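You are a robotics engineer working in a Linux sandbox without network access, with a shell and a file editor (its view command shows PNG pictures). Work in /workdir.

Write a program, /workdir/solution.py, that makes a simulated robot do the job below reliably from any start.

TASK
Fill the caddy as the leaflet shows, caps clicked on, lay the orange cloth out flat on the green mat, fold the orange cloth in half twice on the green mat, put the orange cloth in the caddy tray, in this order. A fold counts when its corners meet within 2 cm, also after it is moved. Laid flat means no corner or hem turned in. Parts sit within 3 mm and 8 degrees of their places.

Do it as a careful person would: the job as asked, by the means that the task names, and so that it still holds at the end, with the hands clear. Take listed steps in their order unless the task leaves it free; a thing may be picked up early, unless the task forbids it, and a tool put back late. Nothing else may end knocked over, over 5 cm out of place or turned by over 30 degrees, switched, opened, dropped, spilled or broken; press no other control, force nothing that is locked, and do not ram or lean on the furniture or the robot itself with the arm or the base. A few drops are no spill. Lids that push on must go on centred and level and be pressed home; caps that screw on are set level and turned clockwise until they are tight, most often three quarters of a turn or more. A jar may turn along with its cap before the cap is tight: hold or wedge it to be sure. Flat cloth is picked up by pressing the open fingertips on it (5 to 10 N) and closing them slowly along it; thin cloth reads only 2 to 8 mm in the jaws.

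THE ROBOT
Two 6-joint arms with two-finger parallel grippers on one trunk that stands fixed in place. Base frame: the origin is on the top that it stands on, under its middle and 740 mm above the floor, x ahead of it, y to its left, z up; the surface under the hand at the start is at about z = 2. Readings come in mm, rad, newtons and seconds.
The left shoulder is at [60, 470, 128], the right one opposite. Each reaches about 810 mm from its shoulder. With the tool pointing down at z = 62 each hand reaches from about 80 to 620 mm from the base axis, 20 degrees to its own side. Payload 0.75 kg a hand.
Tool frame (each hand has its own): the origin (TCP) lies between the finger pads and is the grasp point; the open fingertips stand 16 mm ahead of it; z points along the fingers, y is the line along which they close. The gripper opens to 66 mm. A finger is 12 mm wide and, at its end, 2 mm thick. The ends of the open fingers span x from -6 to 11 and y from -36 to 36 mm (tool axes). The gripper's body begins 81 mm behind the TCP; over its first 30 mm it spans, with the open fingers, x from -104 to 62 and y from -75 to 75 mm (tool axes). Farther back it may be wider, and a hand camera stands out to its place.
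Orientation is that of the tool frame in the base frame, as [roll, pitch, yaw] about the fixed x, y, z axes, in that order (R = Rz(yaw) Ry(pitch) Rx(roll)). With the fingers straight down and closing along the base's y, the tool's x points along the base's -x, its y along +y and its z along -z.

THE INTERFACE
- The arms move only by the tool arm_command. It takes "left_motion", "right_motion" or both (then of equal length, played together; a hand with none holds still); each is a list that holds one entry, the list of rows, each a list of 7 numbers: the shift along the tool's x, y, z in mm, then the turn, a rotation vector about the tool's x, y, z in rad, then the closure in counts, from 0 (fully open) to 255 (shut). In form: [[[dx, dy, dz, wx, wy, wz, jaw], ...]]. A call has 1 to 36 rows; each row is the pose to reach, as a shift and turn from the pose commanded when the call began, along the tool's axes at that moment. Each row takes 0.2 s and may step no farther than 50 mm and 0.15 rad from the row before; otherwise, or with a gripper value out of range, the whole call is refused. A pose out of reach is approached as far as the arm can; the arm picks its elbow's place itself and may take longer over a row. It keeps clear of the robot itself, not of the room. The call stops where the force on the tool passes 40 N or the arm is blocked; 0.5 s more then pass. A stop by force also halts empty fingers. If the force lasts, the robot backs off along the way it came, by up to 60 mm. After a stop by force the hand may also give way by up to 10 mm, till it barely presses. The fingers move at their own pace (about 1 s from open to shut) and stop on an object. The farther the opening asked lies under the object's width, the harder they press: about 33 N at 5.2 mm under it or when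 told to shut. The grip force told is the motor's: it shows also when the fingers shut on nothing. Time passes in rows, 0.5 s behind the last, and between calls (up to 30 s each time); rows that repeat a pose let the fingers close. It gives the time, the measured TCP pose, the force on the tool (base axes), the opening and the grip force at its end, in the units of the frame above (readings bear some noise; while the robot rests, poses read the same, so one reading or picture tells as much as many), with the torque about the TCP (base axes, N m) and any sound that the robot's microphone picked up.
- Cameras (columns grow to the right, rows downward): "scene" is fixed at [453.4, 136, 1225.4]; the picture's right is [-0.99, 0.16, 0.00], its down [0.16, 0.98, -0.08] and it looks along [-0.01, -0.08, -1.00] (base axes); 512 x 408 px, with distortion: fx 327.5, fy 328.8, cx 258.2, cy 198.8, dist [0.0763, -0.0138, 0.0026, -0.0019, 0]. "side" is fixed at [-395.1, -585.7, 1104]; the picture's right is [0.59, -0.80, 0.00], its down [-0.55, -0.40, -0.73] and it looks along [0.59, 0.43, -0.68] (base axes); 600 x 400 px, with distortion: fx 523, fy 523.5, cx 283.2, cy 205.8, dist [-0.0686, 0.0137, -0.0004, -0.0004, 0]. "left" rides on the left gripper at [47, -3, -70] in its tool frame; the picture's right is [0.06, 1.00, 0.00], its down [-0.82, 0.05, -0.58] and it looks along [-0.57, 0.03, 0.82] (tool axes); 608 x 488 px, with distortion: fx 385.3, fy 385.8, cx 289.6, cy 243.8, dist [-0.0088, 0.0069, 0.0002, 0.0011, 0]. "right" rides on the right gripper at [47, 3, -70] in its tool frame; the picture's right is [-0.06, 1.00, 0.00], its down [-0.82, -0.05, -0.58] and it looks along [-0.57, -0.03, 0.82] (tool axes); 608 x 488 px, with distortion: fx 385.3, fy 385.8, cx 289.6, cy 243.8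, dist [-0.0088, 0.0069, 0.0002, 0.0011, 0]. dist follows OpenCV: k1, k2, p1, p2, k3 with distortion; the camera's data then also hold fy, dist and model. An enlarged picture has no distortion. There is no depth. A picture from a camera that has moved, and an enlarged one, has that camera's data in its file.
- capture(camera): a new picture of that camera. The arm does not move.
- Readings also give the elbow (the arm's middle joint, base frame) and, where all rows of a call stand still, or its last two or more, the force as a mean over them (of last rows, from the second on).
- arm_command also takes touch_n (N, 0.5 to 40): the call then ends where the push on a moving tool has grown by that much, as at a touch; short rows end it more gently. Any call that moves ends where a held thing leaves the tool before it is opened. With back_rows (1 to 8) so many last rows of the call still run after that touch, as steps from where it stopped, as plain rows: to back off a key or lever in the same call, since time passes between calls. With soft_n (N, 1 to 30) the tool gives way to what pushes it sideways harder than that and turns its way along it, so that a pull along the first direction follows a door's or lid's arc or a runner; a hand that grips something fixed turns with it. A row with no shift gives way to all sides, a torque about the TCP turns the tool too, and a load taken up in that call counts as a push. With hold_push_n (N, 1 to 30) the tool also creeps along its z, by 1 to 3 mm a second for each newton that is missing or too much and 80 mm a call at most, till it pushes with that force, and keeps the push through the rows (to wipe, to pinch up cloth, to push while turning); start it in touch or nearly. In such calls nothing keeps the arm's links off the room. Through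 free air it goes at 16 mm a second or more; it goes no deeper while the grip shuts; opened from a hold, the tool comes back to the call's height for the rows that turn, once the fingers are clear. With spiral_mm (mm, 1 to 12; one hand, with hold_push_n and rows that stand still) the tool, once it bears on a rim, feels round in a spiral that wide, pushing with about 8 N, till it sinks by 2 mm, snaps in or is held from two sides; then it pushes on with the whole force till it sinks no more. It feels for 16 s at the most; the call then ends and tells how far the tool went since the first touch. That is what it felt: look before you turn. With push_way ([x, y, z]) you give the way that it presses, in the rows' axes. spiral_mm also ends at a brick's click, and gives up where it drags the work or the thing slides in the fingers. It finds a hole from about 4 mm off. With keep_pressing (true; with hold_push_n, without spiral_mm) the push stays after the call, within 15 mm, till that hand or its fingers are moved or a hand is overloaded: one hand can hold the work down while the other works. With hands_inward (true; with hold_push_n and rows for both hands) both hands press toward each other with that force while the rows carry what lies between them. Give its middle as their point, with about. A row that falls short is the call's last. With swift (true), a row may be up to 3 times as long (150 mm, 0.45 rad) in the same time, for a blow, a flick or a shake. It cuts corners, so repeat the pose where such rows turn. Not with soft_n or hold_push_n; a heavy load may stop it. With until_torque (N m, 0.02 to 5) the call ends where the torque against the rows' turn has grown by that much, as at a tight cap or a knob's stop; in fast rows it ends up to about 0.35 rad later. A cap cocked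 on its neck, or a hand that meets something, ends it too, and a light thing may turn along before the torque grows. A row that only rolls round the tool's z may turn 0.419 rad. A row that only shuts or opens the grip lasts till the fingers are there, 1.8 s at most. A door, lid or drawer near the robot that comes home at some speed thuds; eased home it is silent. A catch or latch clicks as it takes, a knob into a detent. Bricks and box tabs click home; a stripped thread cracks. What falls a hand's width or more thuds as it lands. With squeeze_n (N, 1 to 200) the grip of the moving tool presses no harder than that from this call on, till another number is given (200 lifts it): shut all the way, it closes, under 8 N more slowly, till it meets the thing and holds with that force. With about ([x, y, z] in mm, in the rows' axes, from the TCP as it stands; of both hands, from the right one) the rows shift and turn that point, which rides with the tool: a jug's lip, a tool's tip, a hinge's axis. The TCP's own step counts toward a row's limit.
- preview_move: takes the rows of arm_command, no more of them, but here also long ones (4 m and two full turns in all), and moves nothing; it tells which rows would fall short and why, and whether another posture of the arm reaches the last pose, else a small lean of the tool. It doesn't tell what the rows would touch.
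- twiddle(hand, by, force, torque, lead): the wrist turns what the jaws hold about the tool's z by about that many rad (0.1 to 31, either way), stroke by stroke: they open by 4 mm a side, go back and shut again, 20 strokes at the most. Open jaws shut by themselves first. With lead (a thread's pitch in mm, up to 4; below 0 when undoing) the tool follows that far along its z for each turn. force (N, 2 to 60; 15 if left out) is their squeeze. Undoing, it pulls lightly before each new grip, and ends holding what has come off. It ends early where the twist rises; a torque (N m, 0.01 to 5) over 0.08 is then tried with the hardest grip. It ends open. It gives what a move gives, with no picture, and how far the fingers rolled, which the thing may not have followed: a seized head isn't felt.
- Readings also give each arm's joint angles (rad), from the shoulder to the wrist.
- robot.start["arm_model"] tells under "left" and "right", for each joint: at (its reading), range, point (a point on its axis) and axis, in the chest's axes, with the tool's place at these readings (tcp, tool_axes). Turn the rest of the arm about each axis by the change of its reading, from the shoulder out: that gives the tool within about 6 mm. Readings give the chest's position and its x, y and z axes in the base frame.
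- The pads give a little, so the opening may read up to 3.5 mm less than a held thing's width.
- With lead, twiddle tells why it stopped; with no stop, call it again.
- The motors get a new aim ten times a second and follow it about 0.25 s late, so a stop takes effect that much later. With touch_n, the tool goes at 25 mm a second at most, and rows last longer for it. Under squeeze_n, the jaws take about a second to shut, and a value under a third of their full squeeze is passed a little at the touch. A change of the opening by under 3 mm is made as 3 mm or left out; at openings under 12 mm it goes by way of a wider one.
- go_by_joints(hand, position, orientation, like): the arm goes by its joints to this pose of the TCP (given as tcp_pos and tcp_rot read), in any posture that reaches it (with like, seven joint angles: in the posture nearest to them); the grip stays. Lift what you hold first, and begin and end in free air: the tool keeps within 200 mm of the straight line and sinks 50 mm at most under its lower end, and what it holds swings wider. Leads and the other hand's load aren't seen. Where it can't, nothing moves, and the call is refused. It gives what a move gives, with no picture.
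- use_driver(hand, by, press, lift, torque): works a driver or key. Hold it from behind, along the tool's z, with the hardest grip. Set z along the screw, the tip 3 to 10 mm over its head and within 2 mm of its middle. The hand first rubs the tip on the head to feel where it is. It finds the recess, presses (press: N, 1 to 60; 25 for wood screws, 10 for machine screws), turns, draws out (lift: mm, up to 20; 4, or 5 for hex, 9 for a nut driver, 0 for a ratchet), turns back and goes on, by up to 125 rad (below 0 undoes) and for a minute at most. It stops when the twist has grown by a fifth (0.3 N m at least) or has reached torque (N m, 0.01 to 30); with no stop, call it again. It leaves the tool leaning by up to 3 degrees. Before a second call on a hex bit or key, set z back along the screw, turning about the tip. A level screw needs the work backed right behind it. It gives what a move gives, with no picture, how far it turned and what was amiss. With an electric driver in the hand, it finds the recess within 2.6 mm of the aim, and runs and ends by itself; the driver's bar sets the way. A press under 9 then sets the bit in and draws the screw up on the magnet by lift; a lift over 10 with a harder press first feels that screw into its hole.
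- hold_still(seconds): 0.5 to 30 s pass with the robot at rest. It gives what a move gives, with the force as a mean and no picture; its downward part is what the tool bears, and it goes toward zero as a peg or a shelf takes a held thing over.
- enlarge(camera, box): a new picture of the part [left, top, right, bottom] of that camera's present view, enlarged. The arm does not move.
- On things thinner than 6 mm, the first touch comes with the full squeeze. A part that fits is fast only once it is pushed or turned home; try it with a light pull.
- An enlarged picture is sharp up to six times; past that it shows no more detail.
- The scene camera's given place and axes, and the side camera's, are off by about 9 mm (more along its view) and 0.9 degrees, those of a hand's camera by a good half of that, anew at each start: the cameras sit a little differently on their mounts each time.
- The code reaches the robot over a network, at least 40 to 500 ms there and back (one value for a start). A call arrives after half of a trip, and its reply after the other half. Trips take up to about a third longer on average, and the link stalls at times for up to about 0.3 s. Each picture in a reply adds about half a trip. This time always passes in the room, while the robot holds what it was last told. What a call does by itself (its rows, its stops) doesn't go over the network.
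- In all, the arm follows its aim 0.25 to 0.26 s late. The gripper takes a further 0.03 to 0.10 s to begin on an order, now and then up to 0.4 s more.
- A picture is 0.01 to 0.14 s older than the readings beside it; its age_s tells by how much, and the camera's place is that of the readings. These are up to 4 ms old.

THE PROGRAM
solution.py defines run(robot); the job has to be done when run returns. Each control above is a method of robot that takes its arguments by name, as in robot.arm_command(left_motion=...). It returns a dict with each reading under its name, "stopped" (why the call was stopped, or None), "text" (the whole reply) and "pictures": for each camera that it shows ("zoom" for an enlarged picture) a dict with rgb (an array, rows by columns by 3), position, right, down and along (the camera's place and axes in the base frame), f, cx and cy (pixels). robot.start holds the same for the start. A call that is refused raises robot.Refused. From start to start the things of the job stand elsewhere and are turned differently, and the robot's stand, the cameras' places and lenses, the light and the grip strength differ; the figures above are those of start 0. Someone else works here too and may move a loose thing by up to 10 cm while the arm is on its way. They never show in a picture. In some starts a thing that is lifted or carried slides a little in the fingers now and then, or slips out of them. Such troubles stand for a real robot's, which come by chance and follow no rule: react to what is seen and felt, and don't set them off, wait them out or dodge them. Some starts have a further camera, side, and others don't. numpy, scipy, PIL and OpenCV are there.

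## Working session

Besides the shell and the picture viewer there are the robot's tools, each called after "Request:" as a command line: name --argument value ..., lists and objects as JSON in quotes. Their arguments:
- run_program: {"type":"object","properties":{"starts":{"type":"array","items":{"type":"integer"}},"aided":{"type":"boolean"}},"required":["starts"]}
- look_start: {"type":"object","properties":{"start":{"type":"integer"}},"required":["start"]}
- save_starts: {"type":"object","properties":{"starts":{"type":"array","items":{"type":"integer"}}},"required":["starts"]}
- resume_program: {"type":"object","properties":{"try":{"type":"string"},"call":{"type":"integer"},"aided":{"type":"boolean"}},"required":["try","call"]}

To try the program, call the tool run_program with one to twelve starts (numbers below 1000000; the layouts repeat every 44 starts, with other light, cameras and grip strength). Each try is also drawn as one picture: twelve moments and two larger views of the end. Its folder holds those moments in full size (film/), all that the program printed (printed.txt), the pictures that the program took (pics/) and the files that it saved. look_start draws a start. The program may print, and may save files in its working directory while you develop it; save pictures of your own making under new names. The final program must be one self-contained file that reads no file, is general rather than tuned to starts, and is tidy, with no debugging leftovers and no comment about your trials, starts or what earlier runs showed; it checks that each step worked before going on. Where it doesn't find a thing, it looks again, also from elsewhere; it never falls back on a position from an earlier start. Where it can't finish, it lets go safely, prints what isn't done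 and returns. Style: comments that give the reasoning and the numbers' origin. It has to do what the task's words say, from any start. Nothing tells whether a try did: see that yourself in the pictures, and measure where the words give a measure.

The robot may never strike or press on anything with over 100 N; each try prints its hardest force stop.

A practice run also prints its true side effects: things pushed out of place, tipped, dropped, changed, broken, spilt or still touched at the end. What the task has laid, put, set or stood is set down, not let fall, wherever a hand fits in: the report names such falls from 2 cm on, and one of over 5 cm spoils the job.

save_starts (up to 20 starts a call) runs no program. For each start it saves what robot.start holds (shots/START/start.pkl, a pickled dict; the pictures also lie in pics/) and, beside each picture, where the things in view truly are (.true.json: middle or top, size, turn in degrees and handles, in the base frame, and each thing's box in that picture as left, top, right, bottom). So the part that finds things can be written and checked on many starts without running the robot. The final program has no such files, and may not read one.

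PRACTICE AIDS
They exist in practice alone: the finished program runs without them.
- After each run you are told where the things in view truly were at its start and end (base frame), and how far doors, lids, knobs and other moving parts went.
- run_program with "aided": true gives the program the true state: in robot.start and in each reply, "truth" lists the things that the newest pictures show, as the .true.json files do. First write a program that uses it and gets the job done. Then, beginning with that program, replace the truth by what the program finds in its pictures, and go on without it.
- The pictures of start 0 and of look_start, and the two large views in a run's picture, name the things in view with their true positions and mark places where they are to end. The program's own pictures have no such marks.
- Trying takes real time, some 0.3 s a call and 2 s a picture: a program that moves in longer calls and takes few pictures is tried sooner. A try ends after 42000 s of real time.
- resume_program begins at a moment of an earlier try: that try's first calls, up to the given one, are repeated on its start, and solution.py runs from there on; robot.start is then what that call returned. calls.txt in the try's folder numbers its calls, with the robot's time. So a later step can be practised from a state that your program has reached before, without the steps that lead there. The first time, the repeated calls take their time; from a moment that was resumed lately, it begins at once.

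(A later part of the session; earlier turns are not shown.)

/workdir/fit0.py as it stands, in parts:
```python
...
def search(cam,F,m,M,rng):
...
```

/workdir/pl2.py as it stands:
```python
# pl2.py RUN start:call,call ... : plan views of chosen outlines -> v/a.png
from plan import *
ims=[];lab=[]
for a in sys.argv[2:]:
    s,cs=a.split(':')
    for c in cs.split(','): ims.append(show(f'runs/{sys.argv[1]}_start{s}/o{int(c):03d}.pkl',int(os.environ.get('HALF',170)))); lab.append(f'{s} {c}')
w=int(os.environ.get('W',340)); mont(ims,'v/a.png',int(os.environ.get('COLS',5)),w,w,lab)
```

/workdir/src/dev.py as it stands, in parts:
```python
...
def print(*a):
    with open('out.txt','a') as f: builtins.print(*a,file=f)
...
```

Request:
run_program --starts '[25,27,28,30,31,32,36,37,39,40,41,42]' --aided true

```text
start 25: the simulator could not run this start; take another

start 27: the simulator could not run this start; take another

start 28: the simulator could not run this start; take another

start 30: the program ran to its end; ended at 1065 s after 644 calls; force stops 0; side effects: none; picture: runs/056_start30/film.png
truly, at the start (base frame, mm): screen spray middle [530.0, 428.0, 45.0], turned -161.0 degrees; putty pot middle [589.0, 208.0, 22.0], turned 168.0 degrees; red dust brush middle [716.0, 187.0, 39.0], turned -90.0 degrees; yellow swab tube middle [676.0, 247.0, 35.0], turned -29.0 degrees; teal spray cap middle [535.0, 244.0, 13.0], turned -67.0 degrees; purple pot cap middle [676.0, 342.0, 5.0], turned 87.0 degrees; black tube cap middle [614.0, 148.0, 7.0], turned 117.0 degrees; orange cloth middle [312.0, -373.0, 18.0], its own corners [[298.0, -403.0, 1.0], [388.0, -436.0, 1.0], [311.0, -441.0, 23.0], [303.0, -265.0, 9.0]],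 19% lying open; green mat top [374.0, -40.0, 2.0], turned -90.0 degrees; caddy tray top [306.0, 280.0, 4.0], turned -90.0 degrees; test charger middle [345.0, 795.0, 19.0], turned -90.0 degrees; yellow mended phone middle [467.0, 755.0, 77.0], turned -90.0 degrees; green mended phone middle [467.0, 675.0, 77.0], turned -90.0 degrees; blue mended phone middle [467.0, 835.0, 77.0], turned -90.0 degrees; charging lead plug middle [282.0, 602.0, 4.0], turned 0.0 degrees; charging lead plug middle [324.0, 602.0, 4.0], turned 0.0 degrees
truly, at the end (base frame, mm): screen spray middle [436.0, 346.0, 49.0], turned -175.0 degrees; putty pot middle [436.0, 292.0, 26.0], turned -124.0 degrees; red dust brush middle [436.0, 244.0, 43.0], turned -143.0 degrees; yellow swab tube middle [436.0, 205.0, 39.0], turned -56.0 degrees; teal spray cap middle [436.0, 346.0, 85.0], turned -62.0 degrees; purple pot cap middle [436.0, 292.0, 45.0], turned 115.0 degrees; black tube cap middle [436.0, 205.0, 73.0], turned 112.0 degrees; orange cloth middle [321.0, -64.0, 4.0], its own corners [[431.0, -214.0, 9.0], [181.0, -177.0, 1.0], [217.0, 82.0, 3.0], [459.0, 43.0, 23.0]], 91% lying open; green mat top [374.0, -40.0, 2.0], turned -90.0 degrees; caddy tray top [309.0, 278.0, 4.0], turned -90.0 degrees; white charging lead middle [303.0, 494.0, 2.0]; care caddy middle [340.0, 278.0, 12.0], turned -90.0 degrees; white charging lead middle [225.0, 494.0, 2.0]; white charging lead middle [381.0, 494.0, 2.0]; black mended phone middle [467.0, 595.0, 77.0], turned -90.0 degrees; charging lead plug middle [246.0, 602.0, 4.0], turned 0.0 degrees

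start 31: the simulator could not run this start; take another

start 32: the simulator could not run this start; take another

start 36: the program ran to its end; ended at 1063 s after 717 calls; force stops 0; side effects: none; picture: runs/056_start36/film.png
truly, at the start (base frame, mm): screen spray middle [618.0, 164.0, 45.0], turned 4.0 degrees; putty pot middle [688.0, 89.0, 22.0], turned -76.0 degrees; red dust brush middle [696.0, 205.0, 39.0], turned -80.0 degrees; yellow swab tube middle [584.0, 274.0, 35.0], turned -140.0 degrees; teal spray cap middle [546.0, 399.0, 13.0], turned -64.0 degrees; purple pot cap middle [620.0, 97.0, 5.0], turned 30.0 degrees; black tube cap middle [515.0, 212.0, 7.0], turned 61.0 degrees; orange cloth middle [389.0, -369.0, 25.0], its own corners [[353.0, -385.0, 1.0], [433.0, -460.0, 1.0], [374.0, -448.0, 21.0], [403.0, -303.0, 1.0]], 18% lying open; green mat top [374.0, -40.0, 2.0], turned -90.0 degrees; caddy tray top [306.0, 280.0, 4.0], turned -90.0 degrees; care caddy middle [337.0, 280.0, 12.0], turned -90.0 degrees; white charging lead middle [303.0, 494.0, 2.0]; white charging lead middle [225.0, 494.0, 2.0]; white charging lead middle [381.0, 494.0, 2.0]; caddy leaflet middle [649.0, -294.0, 133.0], turned -90.0 degrees
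truly, at the end (base frame, mm): screen spray middle [433.0, 348.0, 49.0], turned 18.0 degrees; putty pot middle [432.0, 294.0, 26.0], turned -73.0 degrees; red dust brush middle [433.0, 246.0, 43.0], turned -144.0 degrees; yellow swab tube middle [433.0, 208.0, 39.0], turned -154.0 degrees; teal spray cap middle [433.0, 348.0, 85.0], turned -68.0 degrees; purple pot cap middle [432.0, 294.0, 45.0], turned 38.0 degrees; black tube cap middle [433.0, 208.0, 73.0], turned 55.0 degrees; orange cloth middle [289.0, -54.0, 5.0], its own corners [[191.0, 71.0, 1.0], [177.0, -196.0, 1.0], [434.0, -178.0, 4.0], [391.0, 71.0, 13.0]], 85% lying open; green mat top [374.0, -40.0, 2.0], turned -90.0 degrees; caddy tray top [306.0, 280.0, 4.0], turned -90.0 degrees; white charging lead middle [303.0, 494.0, 2.0]; white charging lead middle [225.0, 494.0, 2.0]; white charging lead middle [381.0, 494.0, 2.0]; care caddy middle [337.0, 280.0, 12.0], turned -90.0 degrees; black mended phone middle [467.0, 595.0, 77.0], turned -90.0 degrees; charging lead plug middle [282.0, 602.0, 4.0], turned 0.0 degrees

start 37: the simulator could not run this start; take another

start 39: the simulator could not run this start; take another

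start 40: the program ran to its end; ended at 1074 s after 711 calls; force stops 0; side effects: none; picture: runs/056_start40/film.png
truly, at the start (base frame, mm): screen spray middle [548.0, 324.0, 45.0], turned -92.0 degrees; putty pot middle [680.0, 113.0, 22.0], turned 97.0 degrees; red dust brush middle [645.0, 176.0, 39.0], turned -100.0 degrees; yellow swab tube middle [609.0, 254.0, 35.0], turned -49.0 degrees; teal spray cap middle [687.0, 263.0, 13.0], turned -69.0 degrees; purple pot cap middle [544.0, 379.0, 5.0], turned 18.0 degrees; black tube cap middle [610.0, 70.0, 7.0], turned 143.0 degrees; orange cloth middle [284.0, -387.0, 21.0], its own corners [[247.0, -391.0, 1.0], [279.0, -480.0, 13.0], [260.0, -447.0, 43.0], [344.0, -325.0, 2.0]], 20% lying open; green mat top [374.0, -40.0, 2.0], turned -90.0 degrees; caddy tray top [306.0, 280.0, 4.0], turned -90.0 degrees; test charger middle [345.0, 795.0, 19.0], turned -90.0 degrees; yellow mended phone middle [467.0, 755.0, 77.0], turned -90.0 degrees; green mended phone middle [467.0, 675.0, 77.0], turned -90.0 degrees; blue mended phone middle [467.0, 835.0, 77.0], turned -90.0 degrees; charging lead plug middle [324.0, 602.0, 4.0], turned 0.0 degrees; charging lead plug middle [282.0, 602.0, 4.0], turned 0.0 degrees
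truly, at the end (base frame, mm): screen spray middle [434.0, 347.0, 49.0], turned -93.0 degrees; putty pot middle [434.0, 294.0, 26.0], turned 80.0 degrees; red dust brush middle [434.0, 245.0, 43.0], turned -139.0 degrees; yellow swab tube middle [434.0, 207.0, 39.0], turned -63.0 degrees; teal spray cap middle [434.0, 347.0, 85.0], turned -66.0 degrees; purple pot cap middle [434.0, 294.0, 45.0], turned -18.0 degrees; black tube cap middle [434.0, 207.0, 73.0], turned 165.0 degrees; orange cloth middle [351.0, -70.0, 4.0], its own corners [[227.0, -204.0, 13.0], [487.0, -192.0, 6.0], [462.0, 69.0, 3.0], [209.0, 57.0, 5.0]], 91% lying open; green mat top [374.0, -40.0, 2.0], turned -90.0 degrees; caddy tray top [307.0, 279.0, 4.0], turned -90.0 degrees; white charging lead middle [303.0, 494.0, 2.0]; white charging lead middle [225.0, 494.0, 2.0]; care caddy middle [338.0, 279.0, 12.0], turned -90.0 degrees; white charging lead middle [381.0, 494.0, 2.0]; black mended phone middle [467.0, 595.0, 77.0], turned -90.0 degrees; charging lead plug middle [282.0, 602.0, 4.0], turned 0.0 degrees

start 41: the simulator could not run this start; take another

start 42: the program did not end by itself; ended at 487 s after 375 calls; force stops 0; side effects: ck cloth is still touched; picture: runs/056_start42/film.png
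truly, at the start (base frame, mm): screen spray middle [508.0, 270.0, 45.0], turned 163.0 degrees; putty pot middle [622.0, 175.0, 22.0], turned -168.0 degrees; red dust brush middle [541.0, 373.0, 39.0], turned -89.0 degrees; yellow swab tube middle [598.0, 416.0, 35.0], turned 0.0 degrees; teal spray cap middle [525.0, 460.0, 13.0], turned 139.0 degrees; purple pot cap middle [570.0, 252.0, 5.0], turned -17.0 degrees; black tube cap middle [580.0, 11.0, 7.0], turned -85.0 degrees; orange cloth middle [365.0, -398.0, 19.0], its own corners [[336.0, -412.0, 1.0], [406.0, -488.0, 14.0], [360.0, -467.0, 23.0], [380.0, -311.0, 7.0]], 23% lying open; green mat top [374.0, -40.0, 2.0], turned -90.0 degrees; caddy tray top [306.0, 280.0, 4.0], turned -90.0 degrees; test charger middle [345.0, 795.0, 19.0], turned -90.0 degrees; yellow mended phone middle [467.0, 755.0, 77.0], turned -90.0 degrees; green mended phone middle [467.0, 675.0, 77.0], turned -90.0 degrees; blue mended phone middle [467.0, 835.0, 77.0], turned -90.0 degrees; charging lead plug middle [282.0, 602.0, 4.0], turned 0.0 degrees; charging lead plug middle [324.0, 602.0, 4.0], turned 0.0 degrees
truly, at the end (base frame, mm): screen spray middle [438.0, 345.0, 49.0], turned 172.0 degrees; putty pot middle [438.0, 291.0, 26.0], turned -109.0 degrees; red dust brush middle [437.0, 242.0, 43.0], turned -154.0 degrees; yellow swab tube middle [438.0, 205.0, 39.0], turned -29.0 degrees; teal spray cap middle [438.0, 345.0, 85.0], turned 123.0 degrees; purple pot cap middle [438.0, 291.0, 45.0], turned -64.0 degrees; black tube cap middle [438.0, 205.0, 73.0], turned -56.0 degrees; orange cloth middle [229.0, -329.0, 15.0], its own corners [[259.0, -361.0, 6.0], [252.0, -440.0, 2.0], [296.0, -219.0, 7.0],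 [214.0, -186.0, 5.0]], 27% lying open; green mat top [374.0, -40.0, 2.0], turned -90.0 degrees; caddy tray top [311.0, 277.0, 4.0], turned -90.0 degrees; care caddy middle [342.0, 277.0, 12.0], turned -90.0 degrees; caddy leaflet middle [646.0, -285.0, 133.0], turned -90.0 degrees
```

```bash
cd /workdir; ls -d runs/056*; for s in 25 27 42; do echo == $s; ls runs/056_start$s 2>/dev/null | head -20; tail -n 5 runs/056_start$s/out.txt 2>/dev/null | cut -c1-200; cat runs/056_start$s/printed.txt 2>/dev/null | tail -n 5; done; free -g; df -h /workdir /tmp | head; du -sh runs
```

```text
runs/056_start25
runs/056_start27
runs/056_start28
runs/056_start30
runs/056_start31
runs/056_start32
runs/056_start36
runs/056_start37
runs/056_start39
runs/056_start40
runs/056_start41
runs/056_start42
== 25
o341.pkl
o351.pkl
o371.pkl
o394.pkl
o410.pkl
out.txt
pics
printed.txt
s341.pkl
s351.pkl
s371.pkl
s394.pkl
s410.pkl
solution.py
K #410 t=512 w=1882 |square 0.973 sides [272. 272. 273. 264.] flaws [0.8 0.5 0.7 0.9] off 25 hidden 0 | [65.5, 65.9] |[[215, -207, 3], [489, -211, 3], [485, 63, 7], [213, 63, 8]] 0.99 12.0
K #410 t=512 w=1882 |smooth | [65.5, 65.9] |[[215, -207, 3], [489, -211, 3], [485, 63, 7], [213, 63, 8]] 0.99 12.0
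K #419 t=528 w=1936 |stroked [[-5.0, 14.0], [-11.0, -6.0]] | [14.1, 13.9] |[[205, -210, 2], [480, -213, 3], [483, 60, 7], [208, 71, 5]] 1.0 8.0
  #424 sight left n=117 share=1.00 tip moved [ 0.3 -0.2  0. ] rot 0.04
  #425 sight right n=146 share=1.00 tip moved [ 0.2 -0.2  0.1] rot 0.08
== 27
o313.pkl
o325.pkl
o330.pkl
o349.pkl
o373.pkl
out.txt
pics
printed.txt
s313.pkl
s325.pkl
s330.pkl
s349.pkl
s373.pkl
solution.py
  #373 sight right n=142 share=1.00 tip moved [-0.   0.4  0.5] rot 0.12
K #373 t=492 w=2864 |square 0.505 sides [271.  99. 260. 234.] flaws [3.1 1.1 1.7 2.9] off 127 hidden 0 | [65.6, 65.9] |[[169, -164, 1], [434, -168, 3], [309, -154, 7], [190, 69, 3]] 0.54 25.0
K #373 t=492 w=2864 |square 0.505 sides [271.  99. 260. 234.] flaws [3.1 1.1 1.7 2.9] off 127 hidden 0 | [65.6, 65.9] |[[169, -164, 1], [434, -168, 3], [309, -154, 7], [190, 69, 3]] 0.54 25.0
K #373 t=492 w=2865 |pair 0 c0:7/0.30 c1:3/0.76| [65.6, 65.9] |[[169, -164, 1], [434, -168, 3], [309, -154, 7], [190, 69, 3]] 0.54 25.0
K #385 t=514 w=2959 |shut | [6.1, 1.9] |[[188, -133, 12], [433, -137, 3], [311, -151, 22], [189, 56, 3]] 0.48 25.0
== 42
calls.txt
film
film.png
o363.pkl
out.txt
pics
printed.txt
s363.pkl
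solution.py
K #363 t=461 w=1352 |square 0.183 sides [ 94. 163.  36. 153.] flaws [5.3 3.1 2.1 4.1] off 294 hidden 0 | [65.7, 66.0] |[[344, -410, 1], [414, -486, 14], [368, -465, 23], [388, -309, 7]] 0.23 49.0
K #363 t=461 w=1352 |square 0.183 sides [ 94. 163.  36. 153.] flaws [5.3 3.1 2.1 4.1] off 294 hidden 0 | [65.7, 66.0] |[[344, -410, 1], [414, -486, 14], [368, -465, 23], [388, -309, 7]] 0.23 49.0
K #363 t=461 w=1353 |trail c1:12/0.22| [65.7, 66.0] |[[344, -410, 1], [414, -486, 14], [368, -465, 23], [388, -309, 7]] 0.23 49.0
K #371 t=474 w=1408 |shut | [65.7, 5.1] |[[338, -398, 1], [402, -456, 25], [351, -463, 8], [377, -298, 8]] 0.22 44.0
  #375 sight left n=74 share=1.00 tip moved [ 0. -0.  0.] rot 0.11
               total        used        free      shared  buff/cache   available
Mem:               3           0           3           0           0           3
Swap:              0           0           0
Filesystem      Size  Used Avail Use% Mounted on
/dev/vda        252G  8.6G   73G  11% /
/dev/vda        252G  8.6G   73G  11% /
6.8G	runs
```

```bash
cd /workdir; for s in 25 27 28 30 31 32 36 37 39 40 41 42; do echo -n "$s: "; stat -c %y runs/056_start$s/out.txt | cut -c12-19 | tr '\n' ' '; ls -la --time-style=+%T runs/056_start$s/solution.py | awk '{print $6}' | tr '\n' ' '; grep '^K' runs/056_start$s/out.txt | tail -n 1 | cut -c1-50 | tr '\n' ' '; echo $(cat runs/056_start$s/printed.txt | tail -n 2 | cut -c1-100); done; dmesg 2>/dev/null | tail -n 8 | cut -c1-200
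```

```text
25: 20:23:29 19:50:52 K #419 t=528 w=1936 |stroked [[-5.0, 14.0], [-11.0 
27: 20:40:11 19:50:51 K #385 t=514 w=2959 |shut | [6.1, 1.9] |[[188, -13 
28: 20:47:46 19:50:54 K #501 t=663 w=3412 |smooth | [66.0, 66.0] |[[217, 
30: 21:34:03 19:50:50 K #638 t=1053 w=6192 |smooth | [65.6, 66.0] |[[437 
31: 20:40:44 19:50:50 K #526 t=692 w=2994 |setback a hand has no room th 
32: 20:47:46 19:50:25 K #446 t=590 w=3440 |stroked [[51.0, 30.0], [58.0, 
36: 21:23:24 19:50:26 K #711 t=1052 w=5577 |smooth | [66.0, 66.0] |[[190 
37: 20:40:24 19:50:52 K #396 t=577 w=2971 |shut | [0.0, 3.6] |[[216, -16 
39: 20:41:02 19:50:25 K #465 t=673 w=3004 |open | [43.7, 44.8] |[[197, - 
40: 21:36:54 19:50:25 K #706 t=1066 w=6388 |smooth | [66.1, 66.1] |[[235 
41: 20:39:46 19:50:25 K #430 t=606 w=2960 |laid | [1.7, 1.7] |[[211, -15 
42: 20:15:29 19:50:26 K #371 t=474 w=1408 |shut | [65.7, 5.1] |[[338, -3 
```

```bash
cd /workdir; cat src/b_sight.py
```

```text
# ---------------------------------------------------------------------------
# Seeing: colours, the mat and the caddy as landmarks, and the arms' calibration on them.
# ---------------------------------------------------------------------------

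# Sizes as measured in pictures.  The caddy's own x runs from its tray to its row of wells.
MAT_HALF, MAT_TOP = np.array([175.0, 210.0]), 2.0
MAT_COLOUR = np.array([0.59, 1.0, 0.74])
CADDY_HALF, CADDY_TOP, CADDY_FLOOR = np.array([131.0, 100.0]), 24.0, 4.0
TRAY_MIDDLE, TRAY_HALF = np.array([-31.0, 0.0, CADDY_FLOOR]), 96.0
WELLS = {1: (96.0, 68.0, 15.6), 2: (96.0, 14.0, 19.6), 3: (96.0, -34.0, 7.6), 4: (96.0, -72.0, 9.6)}
# The corner of each open fingertip that is nearest to the camera, in the tool's axes.
TIP_CORNERS = np.array([[8.0, -33.3, 16.0], [8.0, 33.3, 16.0]])
BRIGHTER, LESS_GREEN, LESS_SLATE = range(3)


def hsv(rgb):
    """Hue in degrees, saturation from 0 to 1 and value from 0 to 255, with the grain smoothed."""
    planes = cv2.cvtColor(cv2.GaussianBlur(rgb.astype(np.float32), (0, 0), 0.7), cv2.COLOR_RGB2HSV)
    return planes[..., 0], planes[..., 1], planes[..., 2]


def orange(rgb):
    hue, saturation, value = hsv(rgb)
    return (hue > 14) & (hue < 42) & (saturation > 0.45) & (value > 22)


def green(rgb):
    hue, saturation, value = hsv(rgb)
    return (hue > 105) & (hue < 168) & (saturation > 0.24) & (value > 45)


def white_balance(rgb):
    """Gains for red, green and blue that take a camera's colour cast out; None if it doesn't show the mat.

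    None of them is under 1, so that what is overexposed stays white.
    """
    mat = rgb[~grown(~green(rgb), 3)]
    if len(mat) < 1500:
        return None
    gains = MAT_COLOUR / np.median(mat, 0)
    return gains / gains.min()


def foreign(rgb):
    """Whatever is bright but neither the mat's green nor the blue of table and caddy."""
    hue, saturation, value = hsv(rgb)
    odd = (value > 75) & ((hue < 100) | (hue > 250) | (saturation < 0.09))
    return cv2.morphologyEx(odd.astype(np.uint8), cv2.MORPH_OPEN, np.ones((3, 3))) > 0


def grown(mask, pixels):
    return cv2.dilate(mask.astype(np.uint8), np.ones((2 * pixels + 1,) * 2, np.uint8)) > 0


def robot_mask(rgb):
    """The robot's fingers and links: near black, and reaching in from the picture's border."""
    smooth = cv2.GaussianBlur(rgb.astype(np.float32), (0, 0), 1.0)
    dark = (smooth.max(2) < 62) & (np.abs(smooth[..., 2] - smooth[..., 0]) < 12)
    labels = cv2.connectedComponents(cv2.morphologyEx(dark.astype(np.uint8), cv2.MORPH_OPEN, np.ones((7, 7))))[1]
    border = np.r_[labels[0], labels[-1], labels[:, 0], labels[:, -1]]
    return np.isin(labels, border[border > 0])


def straight_edge(first, last, outward, cue):
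    """Rows of point, direction, outward normal and cue, one for every 6 mm of an edge."""
    first, last = np.array(first, float), np.array(last, float)
    count = int(length(last - first) / 6)
    points = first + (last - first) * ((np.arange(count) + 0.5) / count)[:, None]
    return np.c_[points, np.tile(np.r_[unit(last - first), outward, cue], (count, 1))]


def round_edge(centre, radius, cue, count=28):
    outward = np.array([level(angle) for angle in np.linspace(0, 2 * np.pi, count, endpoint=False)])
    return np.c_[centre + radius * outward, np.cross(Z, outward), outward, np.full(len(outward), cue)]


def sides(centre, half, inset):
    """A rectangle's sides, less its rounded corners, as (first, last, outward)."""
    for out, along in ((X, Y), (-X, Y), (Y, X), (-Y, X)):
        middle = centre + out * (np.abs(out[:2]) @ half)
        reach = along * (along[:2] @ half - inset)
        yield middle - reach, middle + reach, out


class Landmark:
    """A thing of known shape that lies on the table at place = (x, y, turn)."""

    def __init__(self, place):
        self.place = np.array(place, float)
        self.loose = 0.2

    @property
    def spread(self):
        """How far its true place may be from `place`."""
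        return self.loose * np.array([1, 1, 1 / 200])

    @property
    def axes(self):
        return turn(Z * self.place[2])

    def world(self, points, place=None):
        place = self.place if place is None else place
        return np.asarray(points, float) @ turn(Z * place[2]).T + at_height(place, 0)

    def world_edges(self, rows, place=None):
        return np.c_[self.world(rows[:, :3], place), rows[:, 3:6] @ self.axes.T, rows[:, 6:9] @ self.axes.T, rows[:, 9]]

    def own(self, points):
        return (np.asarray(points, float) - at_height(self.place, 0)) @ self.axes

    @staticmethod
    def outline(eye, half, top, cue):
        """Seen from outside, a side's outline is its foot; from inside, its top."""
        edges = []
        for first, last, out in sides(np.zeros(3), half, 12):
            rise = Z * top * ((eye - first) @ out < 0)
            edges.append(straight_edge(first + rise, last + rise, out, cue))
        return edges


class Mat(Landmark):
    def __init__(self, place, caddy):
        super().__init__(place)
        self.caddy = caddy

    def edges(self, eye):
        rows = np.vstack(self.outline(self.own(eye), MAT_HALF, MAT_TOP, LESS_GREEN))
        # The caddy hides an edge whose line of sight passes below its top.
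        points = self.world(rows[:, :3])
        passing = self.caddy.own(points + (eye - points) * CADDY_TOP / eye[2])
        return rows[np.any(np.abs(passing[:, :2]) > CADDY_HALF + 3 + self.loose, 1)]


class Caddy(Landmark):
    def __init__(self, place):
        super().__init__(place)
        self.empty, self.stale = set(WELLS), False

    def well(self, number):
        return self.world(at_height(WELLS[number], CADDY_TOP))

    def edges(self, eye):
        eye = self.own(eye)
        # The side next to the mat is left out: the mat's far stronger edge would be taken for it.
        edges = self.outline(eye, CADDY_HALF, CADDY_TOP, LESS_SLATE)[:3]
        edges += [round_edge(at_height(WELLS[n], CADDY_TOP), WELLS[n][2], BRIGHTER) for n in sorted(self.empty)]
        # A rim of the tray shows only against its own wall, which lies in shade.
        edges += [straight_edge(first, last, out, BRIGHTER)
                  for first, last, out in sides(at_height(TRAY_MIDDLE, CADDY_TOP), np.full(2, TRAY_HALF), 6)
                  if (eye - first) @ out < -17]
        return np.vstack(edges)[:0 if self.stale else None]


def cue_images(rgb):
    """One image for each kind of edge, each rising outward across such an edge by about 0.3."""
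    r, g, b = np.moveaxis(cv2.GaussianBlur(rgb.astype(np.float32), (0, 0), 1.0), 2, 0)
    return np.array([(r + g + b) / 330, (b - g) / 60, (2 * g - r - b) / 60])


def edge_normals(camera, rows):
    pixels = camera.project(rows[:, :3])
    along = unit(camera.project(rows[:, :3] + 0.5 * rows[:, 3:6]) - pixels)
    normals = along[:, ::-1] * [-1, 1]
    outward = camera.project(rows[:, :3] + 0.5 * rows[:, 6:9]) - pixels
    return pixels, normals * np.sign((outward * normals).sum(1))[:, None]


def find_edges(camera, cues, hidden, rows, reach):
    """For each edge row the steepest rise of its cue within `reach` pixels across it."""
    pixels, normals = edge_normals(camera, rows)
    steps = np.arange(-reach - 1, reach + 1.01, 0.5)
    spots = pixels[:, None] + steps[:, None] * normals[:, None]
    profiles = np.choose(rows[:, 9:10].astype(int), [sample(cue, spots) for cue in cues])
    covered = sample(hidden.astype(np.uint8), spots, 0)[:, 1:-1] > 0
    rises, steps = (profiles[:, 2:] - profiles[:, :-2]) * ~covered, steps[1:-1]
    best = np.argmax(np.sqrt(np.maximum(rises, 0)) * (1 - 0.5 * (steps / reach) ** 2), 1).clip(1, len(steps) - 2)
    before, peak, after = (rises[np.arange(len(best)), best + k] for k in (-1, 0, 1))
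    shift = steps[best] + 0.5 * np.clip(0.5 * (before - after) / np.minimum(before - 2 * peak + after, -1e-6), -1, 1)
    shown = camera.sees(rows[:, :3]) & ~covered[:, len(steps) // 2]
    return shown, shown & (peak > 0.015) & (np.abs(shift) < reach - 0.5), pixels + shift[:, None] * normals, normals


def best_turn(camera, cues, hidden, rows, span):
    """The turn of the camera, up to `span` about each axis, that lays the edges best on the picture."""
    slopes = np.array([[cv2.GaussianBlur(cv2.Sobel(cue, cv2.CV_32F, *d) * ~hidden, (0, 0), 3.0)
                        for d in ((1, 0), (0, 1))] for cue in cues])
    rows = rows[camera.sees(rows[:, :3], -60)][::2]
    if len(rows) == 0:
        return np.zeros(3)
    normals = edge_normals(camera, rows)[1]
    pans = np.arange(-span, span + 1e-6, 0.013)
    turns = np.array([(a, b, c) for a in pans for b in pans for c in np.arange(-span, span + 1e-6, 0.035)])
    turns[:, 2] -= turns[:, 2].mean()
    turned = np.einsum("tij,pi->tpj", Rotation.from_rotvec(turns).as_matrix(),
                       (rows[:, :3] - camera.position) @ camera.axes)
    pixels = camera.placed(np.zeros(3), np.eye(3)).project(turned).round().astype(int)
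    inside = np.all((pixels >= 0) & (pixels < hidden.shape[::-1]), -1)
    column, row = np.moveaxis(pixels * inside[..., None], -1, 0)
    cue = rows[:, 9].astype(int)
    rise = slopes[cue, 0, row, column] * normals[:, 0] + slopes[cue, 1, row, column] * normals[:, 1]
    return camera.axes @ turns[np.argmax((rise.clip(-0.15, 0.15) * inside).sum(1))]


def slopes(function, values, steps):
    """The function's derivatives by each of its values, as columns."""
    base = function(values)
    return np.array([(function(values + step * one) - base) / step for one, step in zip(np.eye(len(values)), steps)]).T


class Sighting:
    """A picture laid on the landmarks' edges, and what that tells of the camera's pose and their places.

    The camera may be turned by `span` and shifted by `slack` from where it is thought to be.
    """

    def __init__(self, camera, landmarks, span, slack, covered=False):
        cues = cue_images(camera.rgb)
        hidden = grown(robot_mask(camera.rgb) | orange(camera.rgb) | covered, 5) | grown(foreign(camera.rgb), 3)
        own = [mark.edges(camera.position) for mark in landmarks]
        spread = np.r_[[slack] * 3, [span + 0.01] * 3, np.ravel([mark.spread for mark in landmarks])]

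        def edges(change):
            return np.vstack([mark.world_edges(rows, mark.place + shift)
                              for mark, rows, shift in zip(landmarks, own, change[6:].reshape(-1, 3))])

        def misses(change):
            return ((camera.nudged(change).project(edges(change)[found, :3]) - pixels[found]) * normals[found]).sum(1)

        change = np.zeros(len(spread))
        if span > 0.015:
            change[3:6] = best_turn(camera, cues, hidden, edges(change), span)
        for reach in (14, 10, 7, 4, 3) if span > 0.015 else (7, 4, 3):
            shown, found, pixels, normals = find_edges(camera.nudged(change), cues, hidden, edges(change), reach)
            # The weak pull toward what was expected settles whatever few edges leave open.
            change = least_squares(lambda c: np.r_[misses(c), c / spread], change, loss="soft_l1",
                                   f_scale=reach / 6, x_scale=spread).x
        found[found] = np.abs(misses(change)) < 1.0
        self.camera, self.change = camera.nudged(change), change
        self.places = np.ravel([mark.place for mark in landmarks]) + change[6:]
        self.count, self.share = found.sum(), found.sum() / max(1, shown.sum())
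        self.good = self.count >= 50 and self.share >= 0.7
        self.debug = (edges(change), shown, found, pixels)
        if self.good:
            # The matches are boiled down to a few equations.  Neighbours err together, so each
            # counts as good to a pixel; and the arm's model fits any one pose to 0.3 mm and 1 mrad.
            rows = np.linalg.qr(np.c_[slopes(misses, change, spread * 1e-3), misses(change)], mode="r")[:-1]
            wobble = rows[:, :6] * np.repeat([0.3, 0.001], 3)
            self.equations = np.linalg.solve(np.linalg.cholesky(np.eye(len(rows)) + wobble @ wobble.T), rows)


def find_tips(arm, pictures):
    """The open fingertips' corners in the picture; the brightest of several views hides the room."""
    image = np.max([cv2.GaussianBlur(rgb[..., 1].astype(np.float32), (0, 0), 0.8) for rgb in pictures], 0)
    lens = arm.lens.placed(*arm.mount)
    tips = []
    for corner, expected in zip(TIP_CORNERS, lens.project(TIP_CORNERS)):
        left, top = expected.round().astype(int) - 65
        window = image[top:top + 130, left:left + 130]
        dark, bright = np.percentile(window, [3, 70])
        labels = cv2.connectedComponents((window < dark + 0.4 * (bright - dark)).astype(np.uint8))[1]
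        rows, columns = np.nonzero(labels == np.bincount(labels[-10:].ravel(), minlength=2)[1:].argmax() + 1)
        if len(rows) == 0:
            return None
        best = np.argmax(-np.sign(corner[1]) * columns - rows)
        tips.append([columns[best] + left, rows[best] + top])
    # The tips lie side by side and 66 mm apart, whatever the error of the mount.
    apart = np.diff(lens.on_plane(tips, TIP_CORNERS[0, 2]), axis=0)[0]
    return np.array(tips, float) if abs(apart[0]) < 2 and abs(apart[1] - 66) < 12 else None


def calibrate(arms, landmarks, loose):
    """Fits the arms' errors to all their sightings, and the landmarks' places within `loose` mm."""
    size = len(ERROR_SPREAD)
    spread = np.r_[np.tile(ERROR_SPREAD, len(arms)), np.tile(loose * np.array([1, 1, 1 / 600]), len(landmarks))]
    expected = np.r_[np.zeros(size * len(arms)), np.ravel([mark.place for mark in landmarks])]
    for _ in range(6):
        places = np.ravel([mark.place for mark in landmarks])
        values = np.r_[np.ravel([arm.errors for arm in arms]), places]
        matrix, misses = [np.diag(1 / spread)], [(values - expected) / spread]
        for k, arm in enumerate(arms):
            for q, seen in arm.sightings:
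                position, axes = arm.eye(arm.truly(q))
                miss = seen.equations @ np.r_[position - seen.camera.position, turn_of(axes @ seen.camera.axes.T),
                                              places - seen.places, 1]
                rows = np.zeros((len(miss), len(values)))
                rows[:, k * size:(k + 1) * size] = seen.equations[:, :6] @ arm.eye_slopes(q)
                rows[:, -len(places):] = seen.equations[:, 6:-1]
                # A picture that disagrees with the others has locked on wrong edges: it counts less.
                weight = 1 / np.sqrt(1 + miss @ miss / 30)
                matrix.append(weight * rows)
                misses.append(weight * miss)
            if arm.tips is not None:
                def tip_misses(errors):
                    return (arm.lens.placed(*arm.true_mount(errors)).project(TIP_CORNERS) - arm.tips).ravel() / 2

                rows = np.zeros((4, len(values)))
                rows[:, k * size:(k + 1) * size] = slopes(tip_misses, arm.errors, ERROR_SPREAD * 1e-3)
                matrix.append(rows)
                misses.append(tip_misses(arm.errors))
        values = values - spread * np.linalg.lstsq(np.vstack(matrix) * spread, np.concatenate(misses), rcond=None)[0]
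        for k, arm in enumerate(arms):
            arm.errors = values[k * size:(k + 1) * size]
        for mark, place in zip(landmarks, values[-len(places):].reshape(-1, 3)):
            mark.place = place


def plan_view(camera, image, place, half, cell, z):
    """An image as it lies on the plane at height z around a place; rows go along its x."""
    x, y = (np.arange(-h, h + cell / 2, cell) for h in half)
    points = Landmark(place).world(np.stack(np.broadcast_arrays(x[:, None], y[None], z), -1))
    return sample(image.astype(np.float32), camera.project(points)) * camera.sees(points, 0), points


def find_rectangle(camera, evidence, half, z):
    """The place on the table where a rectangle of this size covers the most evidence, and its mean."""
    best = (-1.0, None)
    for angle in np.arange(-0.2, 0.201, 0.02):
        view, points = plan_view(camera, evidence, (400, 0, angle), (400, 700), 3.0, z)
        inner = cv2.blur(view, tuple(int(h * 2 / 3) for h in half[::-1]), borderType=cv2.BORDER_CONSTANT)
        cell = np.unravel_index(np.argmax(inner), inner.shape)
        if inner[cell] > best[0]:
            best = (inner[cell], np.r_[points[cell][:2], angle])
    return best


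def blue(rgb):
    """The table or the caddy."""
    hue, saturation, value = hsv(rgb)
    return (hue > 185) & (hue < 245) & (saturation > 0.08) & (value > 40)


def find_mat(camera, caddy):
    share, place = find_rectangle(camera, 1.0 * green(camera.rgb) - blue(camera.rgb), MAT_HALF, MAT_TOP)
    return Mat(place, caddy) if share > 0.1 else None


def find_caddy(camera):
    """The caddy is a darker, redder blue than the table."""
    hue, _, value = hsv(camera.rgb)
    bluish = blue(camera.rgb) & ~grown(robot_mask(camera.rgb), 2)
    if bluish.sum() < 500:
        return None
    slate = bluish & (hue > 211) & (value < 0.75 * np.percentile(value[bluish], 85))
    share, place = find_rectangle(camera, 2.0 * slate - bluish - green(camera.rgb), CADDY_HALF, CADDY_TOP / 2)
    return Caddy(place) if share > 0.3 else None
```

```bash
cd /workdir; python3 kl.py 056 all 'square|setback|taut|far|apex|pair|box|flat|out' 2>&1 | cut -c1-150 | head -5; cat kl.py
```

```text
25 
  #341 square 0.160 sides [ 39. 152.  65. 152.] flaws [3.9 5.4 6.4 2.2] off 273 hidden 0 [65.7, 65.9] [[264,-408,1],[336,-479,1],[275,-450,35],[327,-3
  #341 square 0.160 sides [ 39. 152.  65. 152.] flaws [3.9 5.4 6.4 2.2] off 273 hidden 0 [65.7, 65.9] [[264,-408,1],[336,-479,1],[275,-450,35],[327,-3
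  #351 far 0.7/305T c3:3/0.96 [65.7, 1.9] [[249,-286,1],[253,-432,1],[289,-233,3],[211,-108,3]] 0.4548.0
  #364 taut 332 from 273 asked 331 F14 [1.9, 1.9] [[92,-136,169],[173,-292,277],[238,-121,198],[157,68,296]] 0.47328.0
"""compact cloth log: kl.py RUN starts|all [tags regex]"""
import sys,re,glob,ast,numpy as np
run=sys.argv[1]; S=sys.argv[2].split(',') if sys.argv[2]!='all' else sorted((d.split('start')[1] for d in glob.glob(f'runs/{run}_start*')),key=int); pat=sys.argv[3] if len(sys.argv)>3 else None
for s in S:
    out=[]
    for l in open(f'runs/{run}_start{s}/out.txt'):
        if l.startswith('K '):
            h,tag,wd,t=l.rstrip().split('|'); tag=tag.strip(); n=h.split()[1]
            C=np.array(ast.literal_eval(t[:t.rindex(']')+1])) if t else None; op=t.split()[-2] if t else ''
            if pat:
                if re.search(pat,tag): out.append(f'\n  {n} {tag} {wd.strip()} {t.replace(" ","").replace("]]","]] ")}')
            elif tag.startswith('square'): out.append(f' {n}[{tag.split()[1][:4]}/{op}]')
            elif tag.startswith('pair'): out.append(' P('+' '.join(x.split('/')[0] for x in tag.split()[2:])+')')
            elif tag.startswith('taut'): out.append('t'+tag.split()[1]+'/'+tag.split()[3])
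            elif tag.startswith('setback'): out.append(' !'+tag[8:40])
            elif tag in('shut','pinch'): out.append('x' if '0.0' in wd.replace(' ','').strip('[]').split(',') else '.')
            elif tag.startswith('box'): out.append(f' {tag}')
            elif tag in('smooth','flat','end'): out.append(' '+tag.upper())
            elif re.match('trail|far|apex',tag): out.append(' '+tag.rsplit('/',1)[0].replace(' ',''))
        elif re.match(r'VARIANT|\w*(Error|Trouble|Setback|Refused)',l): out.append(' '+l.strip()[:90])
    print(s,''.join(out))
```

```bash
cd /workdir; python3 kl.py 056 all | sed 's/ #[0-9]*\(\[[0-9./]*\]\) #[0-9]*\1/ \1/g' | cut -c1-900 | head -14; python3 cl.py 056 25,27,28,30,31,32,36,37,39,40,41,42 2>&1 | cut -c1-260 | head -40
```

```text
25  [0.16/0.19] trailc1:3. far0.7/305Tc3:3.t332/273 apex3.6c0:5.t236/224 [0.93/0.95] SMOOTH [0.97/0.99] SMOOTH
27  [0.16/0.19] trailc1:5. far4.3/222-c3:3 far5.1/224Tc3:3.t218/182 apex8.2c0:22.t190/185 [0.50/0.54] P(c0:7 c1:3).
28  [0.16/0.19] trailc1:4. far2.1/304Tc3:16.t318/264 apex1.5c0:14.t229/202 [0.84/0.86] SMOOTH [0.95/0.96] SMOOTH [0.97/0.98] SMOOTH [0.98/0.99] SMOOTH [0.97/0.99] P(c3:3 c0:4).t255/244 [0.85/0.87] SMOOTH [0.87/0.89] SMOOTH [0.90/0.92] SMOOTH [0.96/0.97] SMOOTH
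30  [0.17/0.19] trailc1:2. far6.7/237Tc3:62.t246/218 apex8.0c0:79.t234/214 [0.42/0.46] trailc0:11. far1.0/344Tc2:3.t331/301 apex0.9c1:3.t227/216 [0.42/0.47] trailc3:16. far4.9/309Tc1:37x.t319/264 apex1.7c2:4.t229/205 [0.73/0.75] P(c2:23 c3:11)x. !a hand has no room there [0.71/0.74] trailc2:56x. far1.5/259Sc0:17. !a move was stopped: stopped in r [0.23/0.25] trailc1:64. far1.1/301Tc3:23.t318/262 apex0.9c2:6.t259/234 [0.65/0.68] P(c2:21 c1:4).t206/190 [0.90/0.91] SMOOTH
31  [0.19/0.21] trailc1:16. far0.7/229Tc3:12.t232/202 apex0.8c3:18 !a hand has no room there
32  [0.16/0.19] trailc1:3. far1.2/254Tc3:9.t314/218 apex1.5c2:5 !a hand has no room there [0.34/0.35] trailc1:3. far0.8/307Tc3:5.t320/266 apex0.8c0:15.t215/198 [0.93/0.94] SMOOTH
36  [0.14/0.18] trailc1:3. far2.5/300Tc3:28.t323/280 apex0.3c2:3.t252/221 [0.39/0.42] trailc2:5xx. !the cloth slipped out [0.60/0.61] trailc2:13. far1.4/295Tc0:5x.t283/254 apex3.9c1:4 !a hand has no room there [0.32/0.35] trailc2:3. far1.1/274Tc0:8.t316/233 apex2.8c1:3.t248/217 [0.79/0.8] trailc2:5. far2.3/316Tc0:21.t321/264 apex1.0c1:2.t225/208 [0.83/0.85] SMOOTH
37  [0.18/0.2] trailc1:4. far5.8/233Tc3:26.t240/212 apex5.6c0:79 !a hand has no room there [0.35/0.37] trailc1:3. far6.6/210-c3:4 far7.1/205Tc3:17xx
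39  [0.18/0.2] trailc1:3. far6.3/265Tc3:5. !a move was stopped: stopped in r [0.31/0.33] trailc1:40. far1.7/264Sc3:18.t311/235 apex1.0c0:12.t229/216
40  [0.18/0.2] trailc1:10. far0.7/203-c3:5 far0.6/206Tc3:3xxx !the pinch missed the cloth [0.29/0.3] trailc1:2. far2.6/229-c3:26 far2.0/230Tc3:26.t219/186 apex4.6c0:64 !a hand has no room there [0.32/0.31] trailc1:30. far1.0/263Tc3:2x !the cloth is not where it was [0.45/0.46] trailc1:32. far1.4/258Tc3:2.t319/226 apex6.9c3:35 !a hand has no room there [0.30/0.31] trailc1:25. far3.2/286Tc3:25. !a move was stopped: stopped in r [0.48/0.5] trailc1:37. far0.7/287Tc3:10.t312/248 apex1.7c0:20.t208/202 [0.87/0.89] SMOOTH [0.89/0.91] SMOOTH
41  [0.20/0.22] trailc3:2x. far0.6/264Tc1:2.t315/230 apex2.6c0:8.t225/210 [0.93/0.95] SMOOTH [0.97/0.98] SMOOTH [0.98/0.99] SMOOTH #412[0.99/0.98] FLAT.
42  [0.18/0.23] trailc1:12.
== 056_start25
found
#45 SPR 0.00 L[-.2,.4,12.5|.2,-.2] PUT#57 w[-.5,.2] h1.2 h0.5 h0.7 h0.3 P[-.2,.3,-5.5] s[-.2,-.5,-.1]124/.91
#75 PUT 0.60
#97 PUT 0.00 L[-1.6,.1,-2.1|.5,.2] PUT#109 w[.3,.6] h1.6 h0.8 h1.0 h0.4 P[-.3,.3,-3.1] s[.6,-.3,-.7]224/.92
#127 SWA 0.00 PUT#139 w[-.8,-.1] h1.8 h0.2 P[-.7,.1,-3.4] s[-1.2,-.0,-.1]103/.95
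#153 TEA 0.15 PUT#168 s[1.1,-.4,-.2]125/.89 h0.6 h0.1 P[.4,-.1,-4.3] prS[-4.1,.7,-.2|1.0,-.0,67.4] s[.2,.1,-.5]127/.85
#190 PUR 0.65
#209 PUR 0.00 L[.5,.1,-1.0|.2,-.0] PUT#218 L[.5,-.1,1.5|.1,-.0] s[1.0,-.2,-.4]226/.95 h1.0 h1.0 h1.8 h0.6 P[.3,.8,-4.5] prS[-2.7,1.6,1.2|1.0,-.0,36.0] s[-.1,.2,.2]177/.99
#243 BLA 0.83 L[-.8,.1,.1|-.0,.0]
#269 BLA 0.00 L[-.6,.1,-.8|-.1,.0] PUT#284 s[-.1,-.1,-.0]132/.99 h1.6 h0.5 P[-.5,.1,-3.8] prS[.8,.6,.2|1.0,-.0,62.0] s[1.3,-.4,.1]98/.97
#304 BRU 0.25 L[-.9,-.3,-.4|.6,.7] PUT#316 w[.1,-.1] h1.9 h0.7 h0.6 h0.6 P[-.7,-.3,-5.0] s[-.8,-.7,-.1]66/.82
== 056_start27
found
#39 SPR 0.55 L[.9,.2,-.6|-.3,-.1]
#57 SPR 0.00 PUT#74 w[-.2,-.0] h1.8 h1.0 h0.6 h0.7 h0.5 P[.2,.1,-3.0] s[-.6,.4,-.1]121/.88
#94 PUT 0.40 L[-1.5,.1,-1.8|-.2,.0] PUT#111 L[1.3,-.0,2.6|.4,.1] w[1.1,-.6] h2.1 h0.7 h1.5 h1.5 h0.5 P[.1,.5,-5.5] s[.3,.8,-.1]91/.89
#131 SWA 0.05 PUT#148 w[-.7,-.5] h1.8 h0.6 h0.3 P[.2,-.5,-3.9] s[-1.1,.6,-.0]100/.97
#164 TEA 0.00 L[-1.5,.2,-1.7|-.2,.0] PUT#179 s[.3,-.1,-.5]140/.84 h2.4 h1.7 h0.2 P[.1,-.4,-4.3] prS[-2.2,1.1,-.1|.0,.0,67.4] s[1.1,-.5,-.5]149/.94
#203 PUR 0.25 PUT#220 s[.6,1.0,-.4]265/.96 h0.2 P[-.2,-.3,-4.6] prS[-3.7,1.4,.2|.0,1.0,36.0] s[-.5,-1.1,.1]174/.99
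#240 BLA 0.00 L[1.0,.2,.2|-.0,.0] PUT#255 s[-.4,1.2,.0]131/.96 h0.6 h0.5 h0.5 P[.5,-.3,-4.6] prS[.4,-.9,-.8|1.0,-.0,63.0] s[1.0,-.4,-.0]96/.93
#277 BRU 0.00 L[-1.0,.2,-.2|.4,.1] PUT#294 w[-.2,1.2] h0.1 P[.5,-.7,-4.8] s[.2,.1,-.2]79/.78
== 056_start28
found[('spr', 3.5)]
#39 SPR 0.00 L[-1.7,.4,-1.9|.3,.0] PUT#54 w[-.8,.5] h1.2 h1.7 h0.3 P[.1,-.6,-3.6] s[.5,-.9,.1]123/.90
#70 PUT 0.00 L[1.0,.2,-1.7|-.2,.0] PUT#87 w[-.4,1.4] h1.5 h1.1 h0.6 h0.6 P[-.6,-.5,-4.1] s[.1,-.4,-.7]212/.93
#105 SWA 0.00 PUT#114 w[.2,-.3] h2.4 h1.0 h1.2 h0.6 h0.5 P[-.2,-.3,-3.9] s[-.9,-.3,.0]103/.95
#134 TEA 0.05 L[-.9,.3,-.9|-.2,.2] PUT#149 s[.4,-.2,-.5]151/.90 h0.8 h0.7 h0.2 P[.6,-.2,-4.8] prS[-2.9,1.3,.5|.0,.0,67.4] s[.5,.3,-.5]151/.97
#172 PUR 0.40 PUT#187 s[.3,1.3,-.8]260/.94 h0.5 h1.1 h0.6 h0.6 P[1.2,-.6,-1.1] L[-.3,.2,1.1|-1.1,-.2] h0.6 h0.2 P[-.2,.7,-4.2] prS[1.7,.9,1.5|.0,.0,36.0] s[-.3,-.8,.2]170/.99
#219 BLA 0.40 PUT#236 s[-.3,.9,.0]161/.98 h1.2 h0.2 P[-.1,-.1,-5.5] prS[1.6,1.2,1.1|1.0,-.0,62.0] s[1.2,-.5,.0]100/.95
#257 BRU 0.00 L[.8,.2,-.5|.1,.1] PUT#274 w[-.6,1.2] h2.7 h0.6 h2.0 h1.0 h0.3 P[.4,-.3,-4.1] s[.8,-.6,-.1]64/.63
== 056_start30
found
#40 SPR 0.00 PUT#49 w[.7,.1] h1.3 h1.4 h0.5 P[-.3,.1,-3.1] s[-.2,.5,-.1]119/.89
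#65 PUT 0.15 L[-.4,.1,-2.0|-.1,.3] PUT#82 w[-.6,-.5] h1.4 h2.3 h0.4 P[-.6,1.3,-4.6] s[2.6,-1.9,-.6]199/.90
#98 SWA 0.45 L[-1.7,.2,-1.0|.0,.1]
#114 SWA 0.00 L[-1.5,.1,-2.2|-.1,.1] PUT#123 w[.5,-.5] h1.2 h0.9 h0.5 P[.3,-.9,-4.8] s[-.7,-.3,-.1]102/.94
#139 TEA 0.00 PUT#148 s[1.1,.9,-.1]144/.85 h1.5 h1.1 h0.6 h1.0 h0.4 P[.5,.1,-2.9] prS[-2.4,-.1,-.8|.0,-1.0,67.4] s[.7,-.8,-.5]146/.92
#175 PUR 0.40 L[-1.1,.2,-.6|.5,-.1] PUT#184 s[.3,2.1,.1]257/.95 h1.4 h0.8 h0.2 P[.0,-.3,-4.3] prS[-2.3,1.9,.7|.0,.0,36.0] s[-.2,-.7,.1]185/.98
#208 BLA 0.30 L[-1.1,.2,-.9|.0,.0] PUT#217 s[-.6,1.4,.2]152/.98 h2.6 h1.1 h1.4 h0.5 P[.0,-.4,-4.4] prS[3.4,-2.0,.7|.0,.0,62.0] s[1.3,-.2,.0]95/.92
```

```bash
cd /workdir; cat > fs.py <<'E'
# first-trail stats
import sys,glob,re,ast,numpy as np
for r in sys.argv[1:]:
  out=[]
  for f in sorted(glob.glob(f'runs/{r}_start*/out.txt')):
    L=[l.rstrip().split('|') for l in open(f) if l.startswith('K ')]; w=None
    for h,tag,wd,t in L:
        if tag.startswith('shut'): w=eval(wd)[1]
        if tag.startswith('far'):
            C=np.array(ast.literal_eval(t[:t.rindex(']')+1])); m=re.search(r'/(\d+)',tag)
            out.append(f"{f.split('start')[1][:-8]}:{m[1]}(w{w},{np.linalg.norm(C[1]-C[3]):.0f})"); break
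  print(r,' '.join(out))
E
python3 fs.py 051 053 054 055 056; W=300 COLS=6 python3 pl2.py 056 $(for s in 25 27 28 30 31 32 36 37 39 40 41; do n=$(grep -m1 '|far' runs/056_start$s/out.txt | cut -d' ' -f2 | tr -d '#'); echo -n "$s:$n "; done) 2>&1 | head
```

```text
051 10:0(w8.2,199) 14:0(w2.1,278) 19:0(w1.8,328) 2:0(w2.0,245) 22:0(w5.8,328) 26:0(w2.3,250) 38:0(w4.0,301) 9:0(w6.0,348)
053 10:266(w6.6,312) 14:295(w1.8,279) 19:287(w1.8,110) 2:238(w5.6,272) 22:239(w2.1,240) 26:315(w5.5,334) 38:312(w4.6,332) 9:251(w1.7,243)
054 1:266(w4.8,287) 10:270(w3.5,292) 14:306(w4.8,333) 2:253(w16.0,303) 22:280(w4.5,308) 23:291(w1.8,299) 26:256(w8.2,254) 3:282(w1.9,309) 33:301(w7.6,316) 35:232(w1.9,82) 38:313(w3.4,324) 9:309(w1.9,287)
055 1:313(w3.5,288) 10:257(w9.4,225) 14:257(w1.5,226) 2:231(w6.4,265) 22:232(w6.2,241) 23:269(w2.9,246) 26:237(w3.1,218) 3:306(w2.9,320) 33:304(w1.5,322) 35:286(w6.6,265) 38:302(w1.9,283) 9:318(w6.7,335)
056 25:305(w1.9,327) 27:222(w7.0,237) 28:304(w4.5,305) 30:237(w6.5,251) 31:229(w6.7,245) 32:254(w2.3,281) 36:300(w1.8,311) 37:233(w2.8,217) 39:265(w2.2,279) 40:203(w7.8,230) 41:264(w6.6,250)
```

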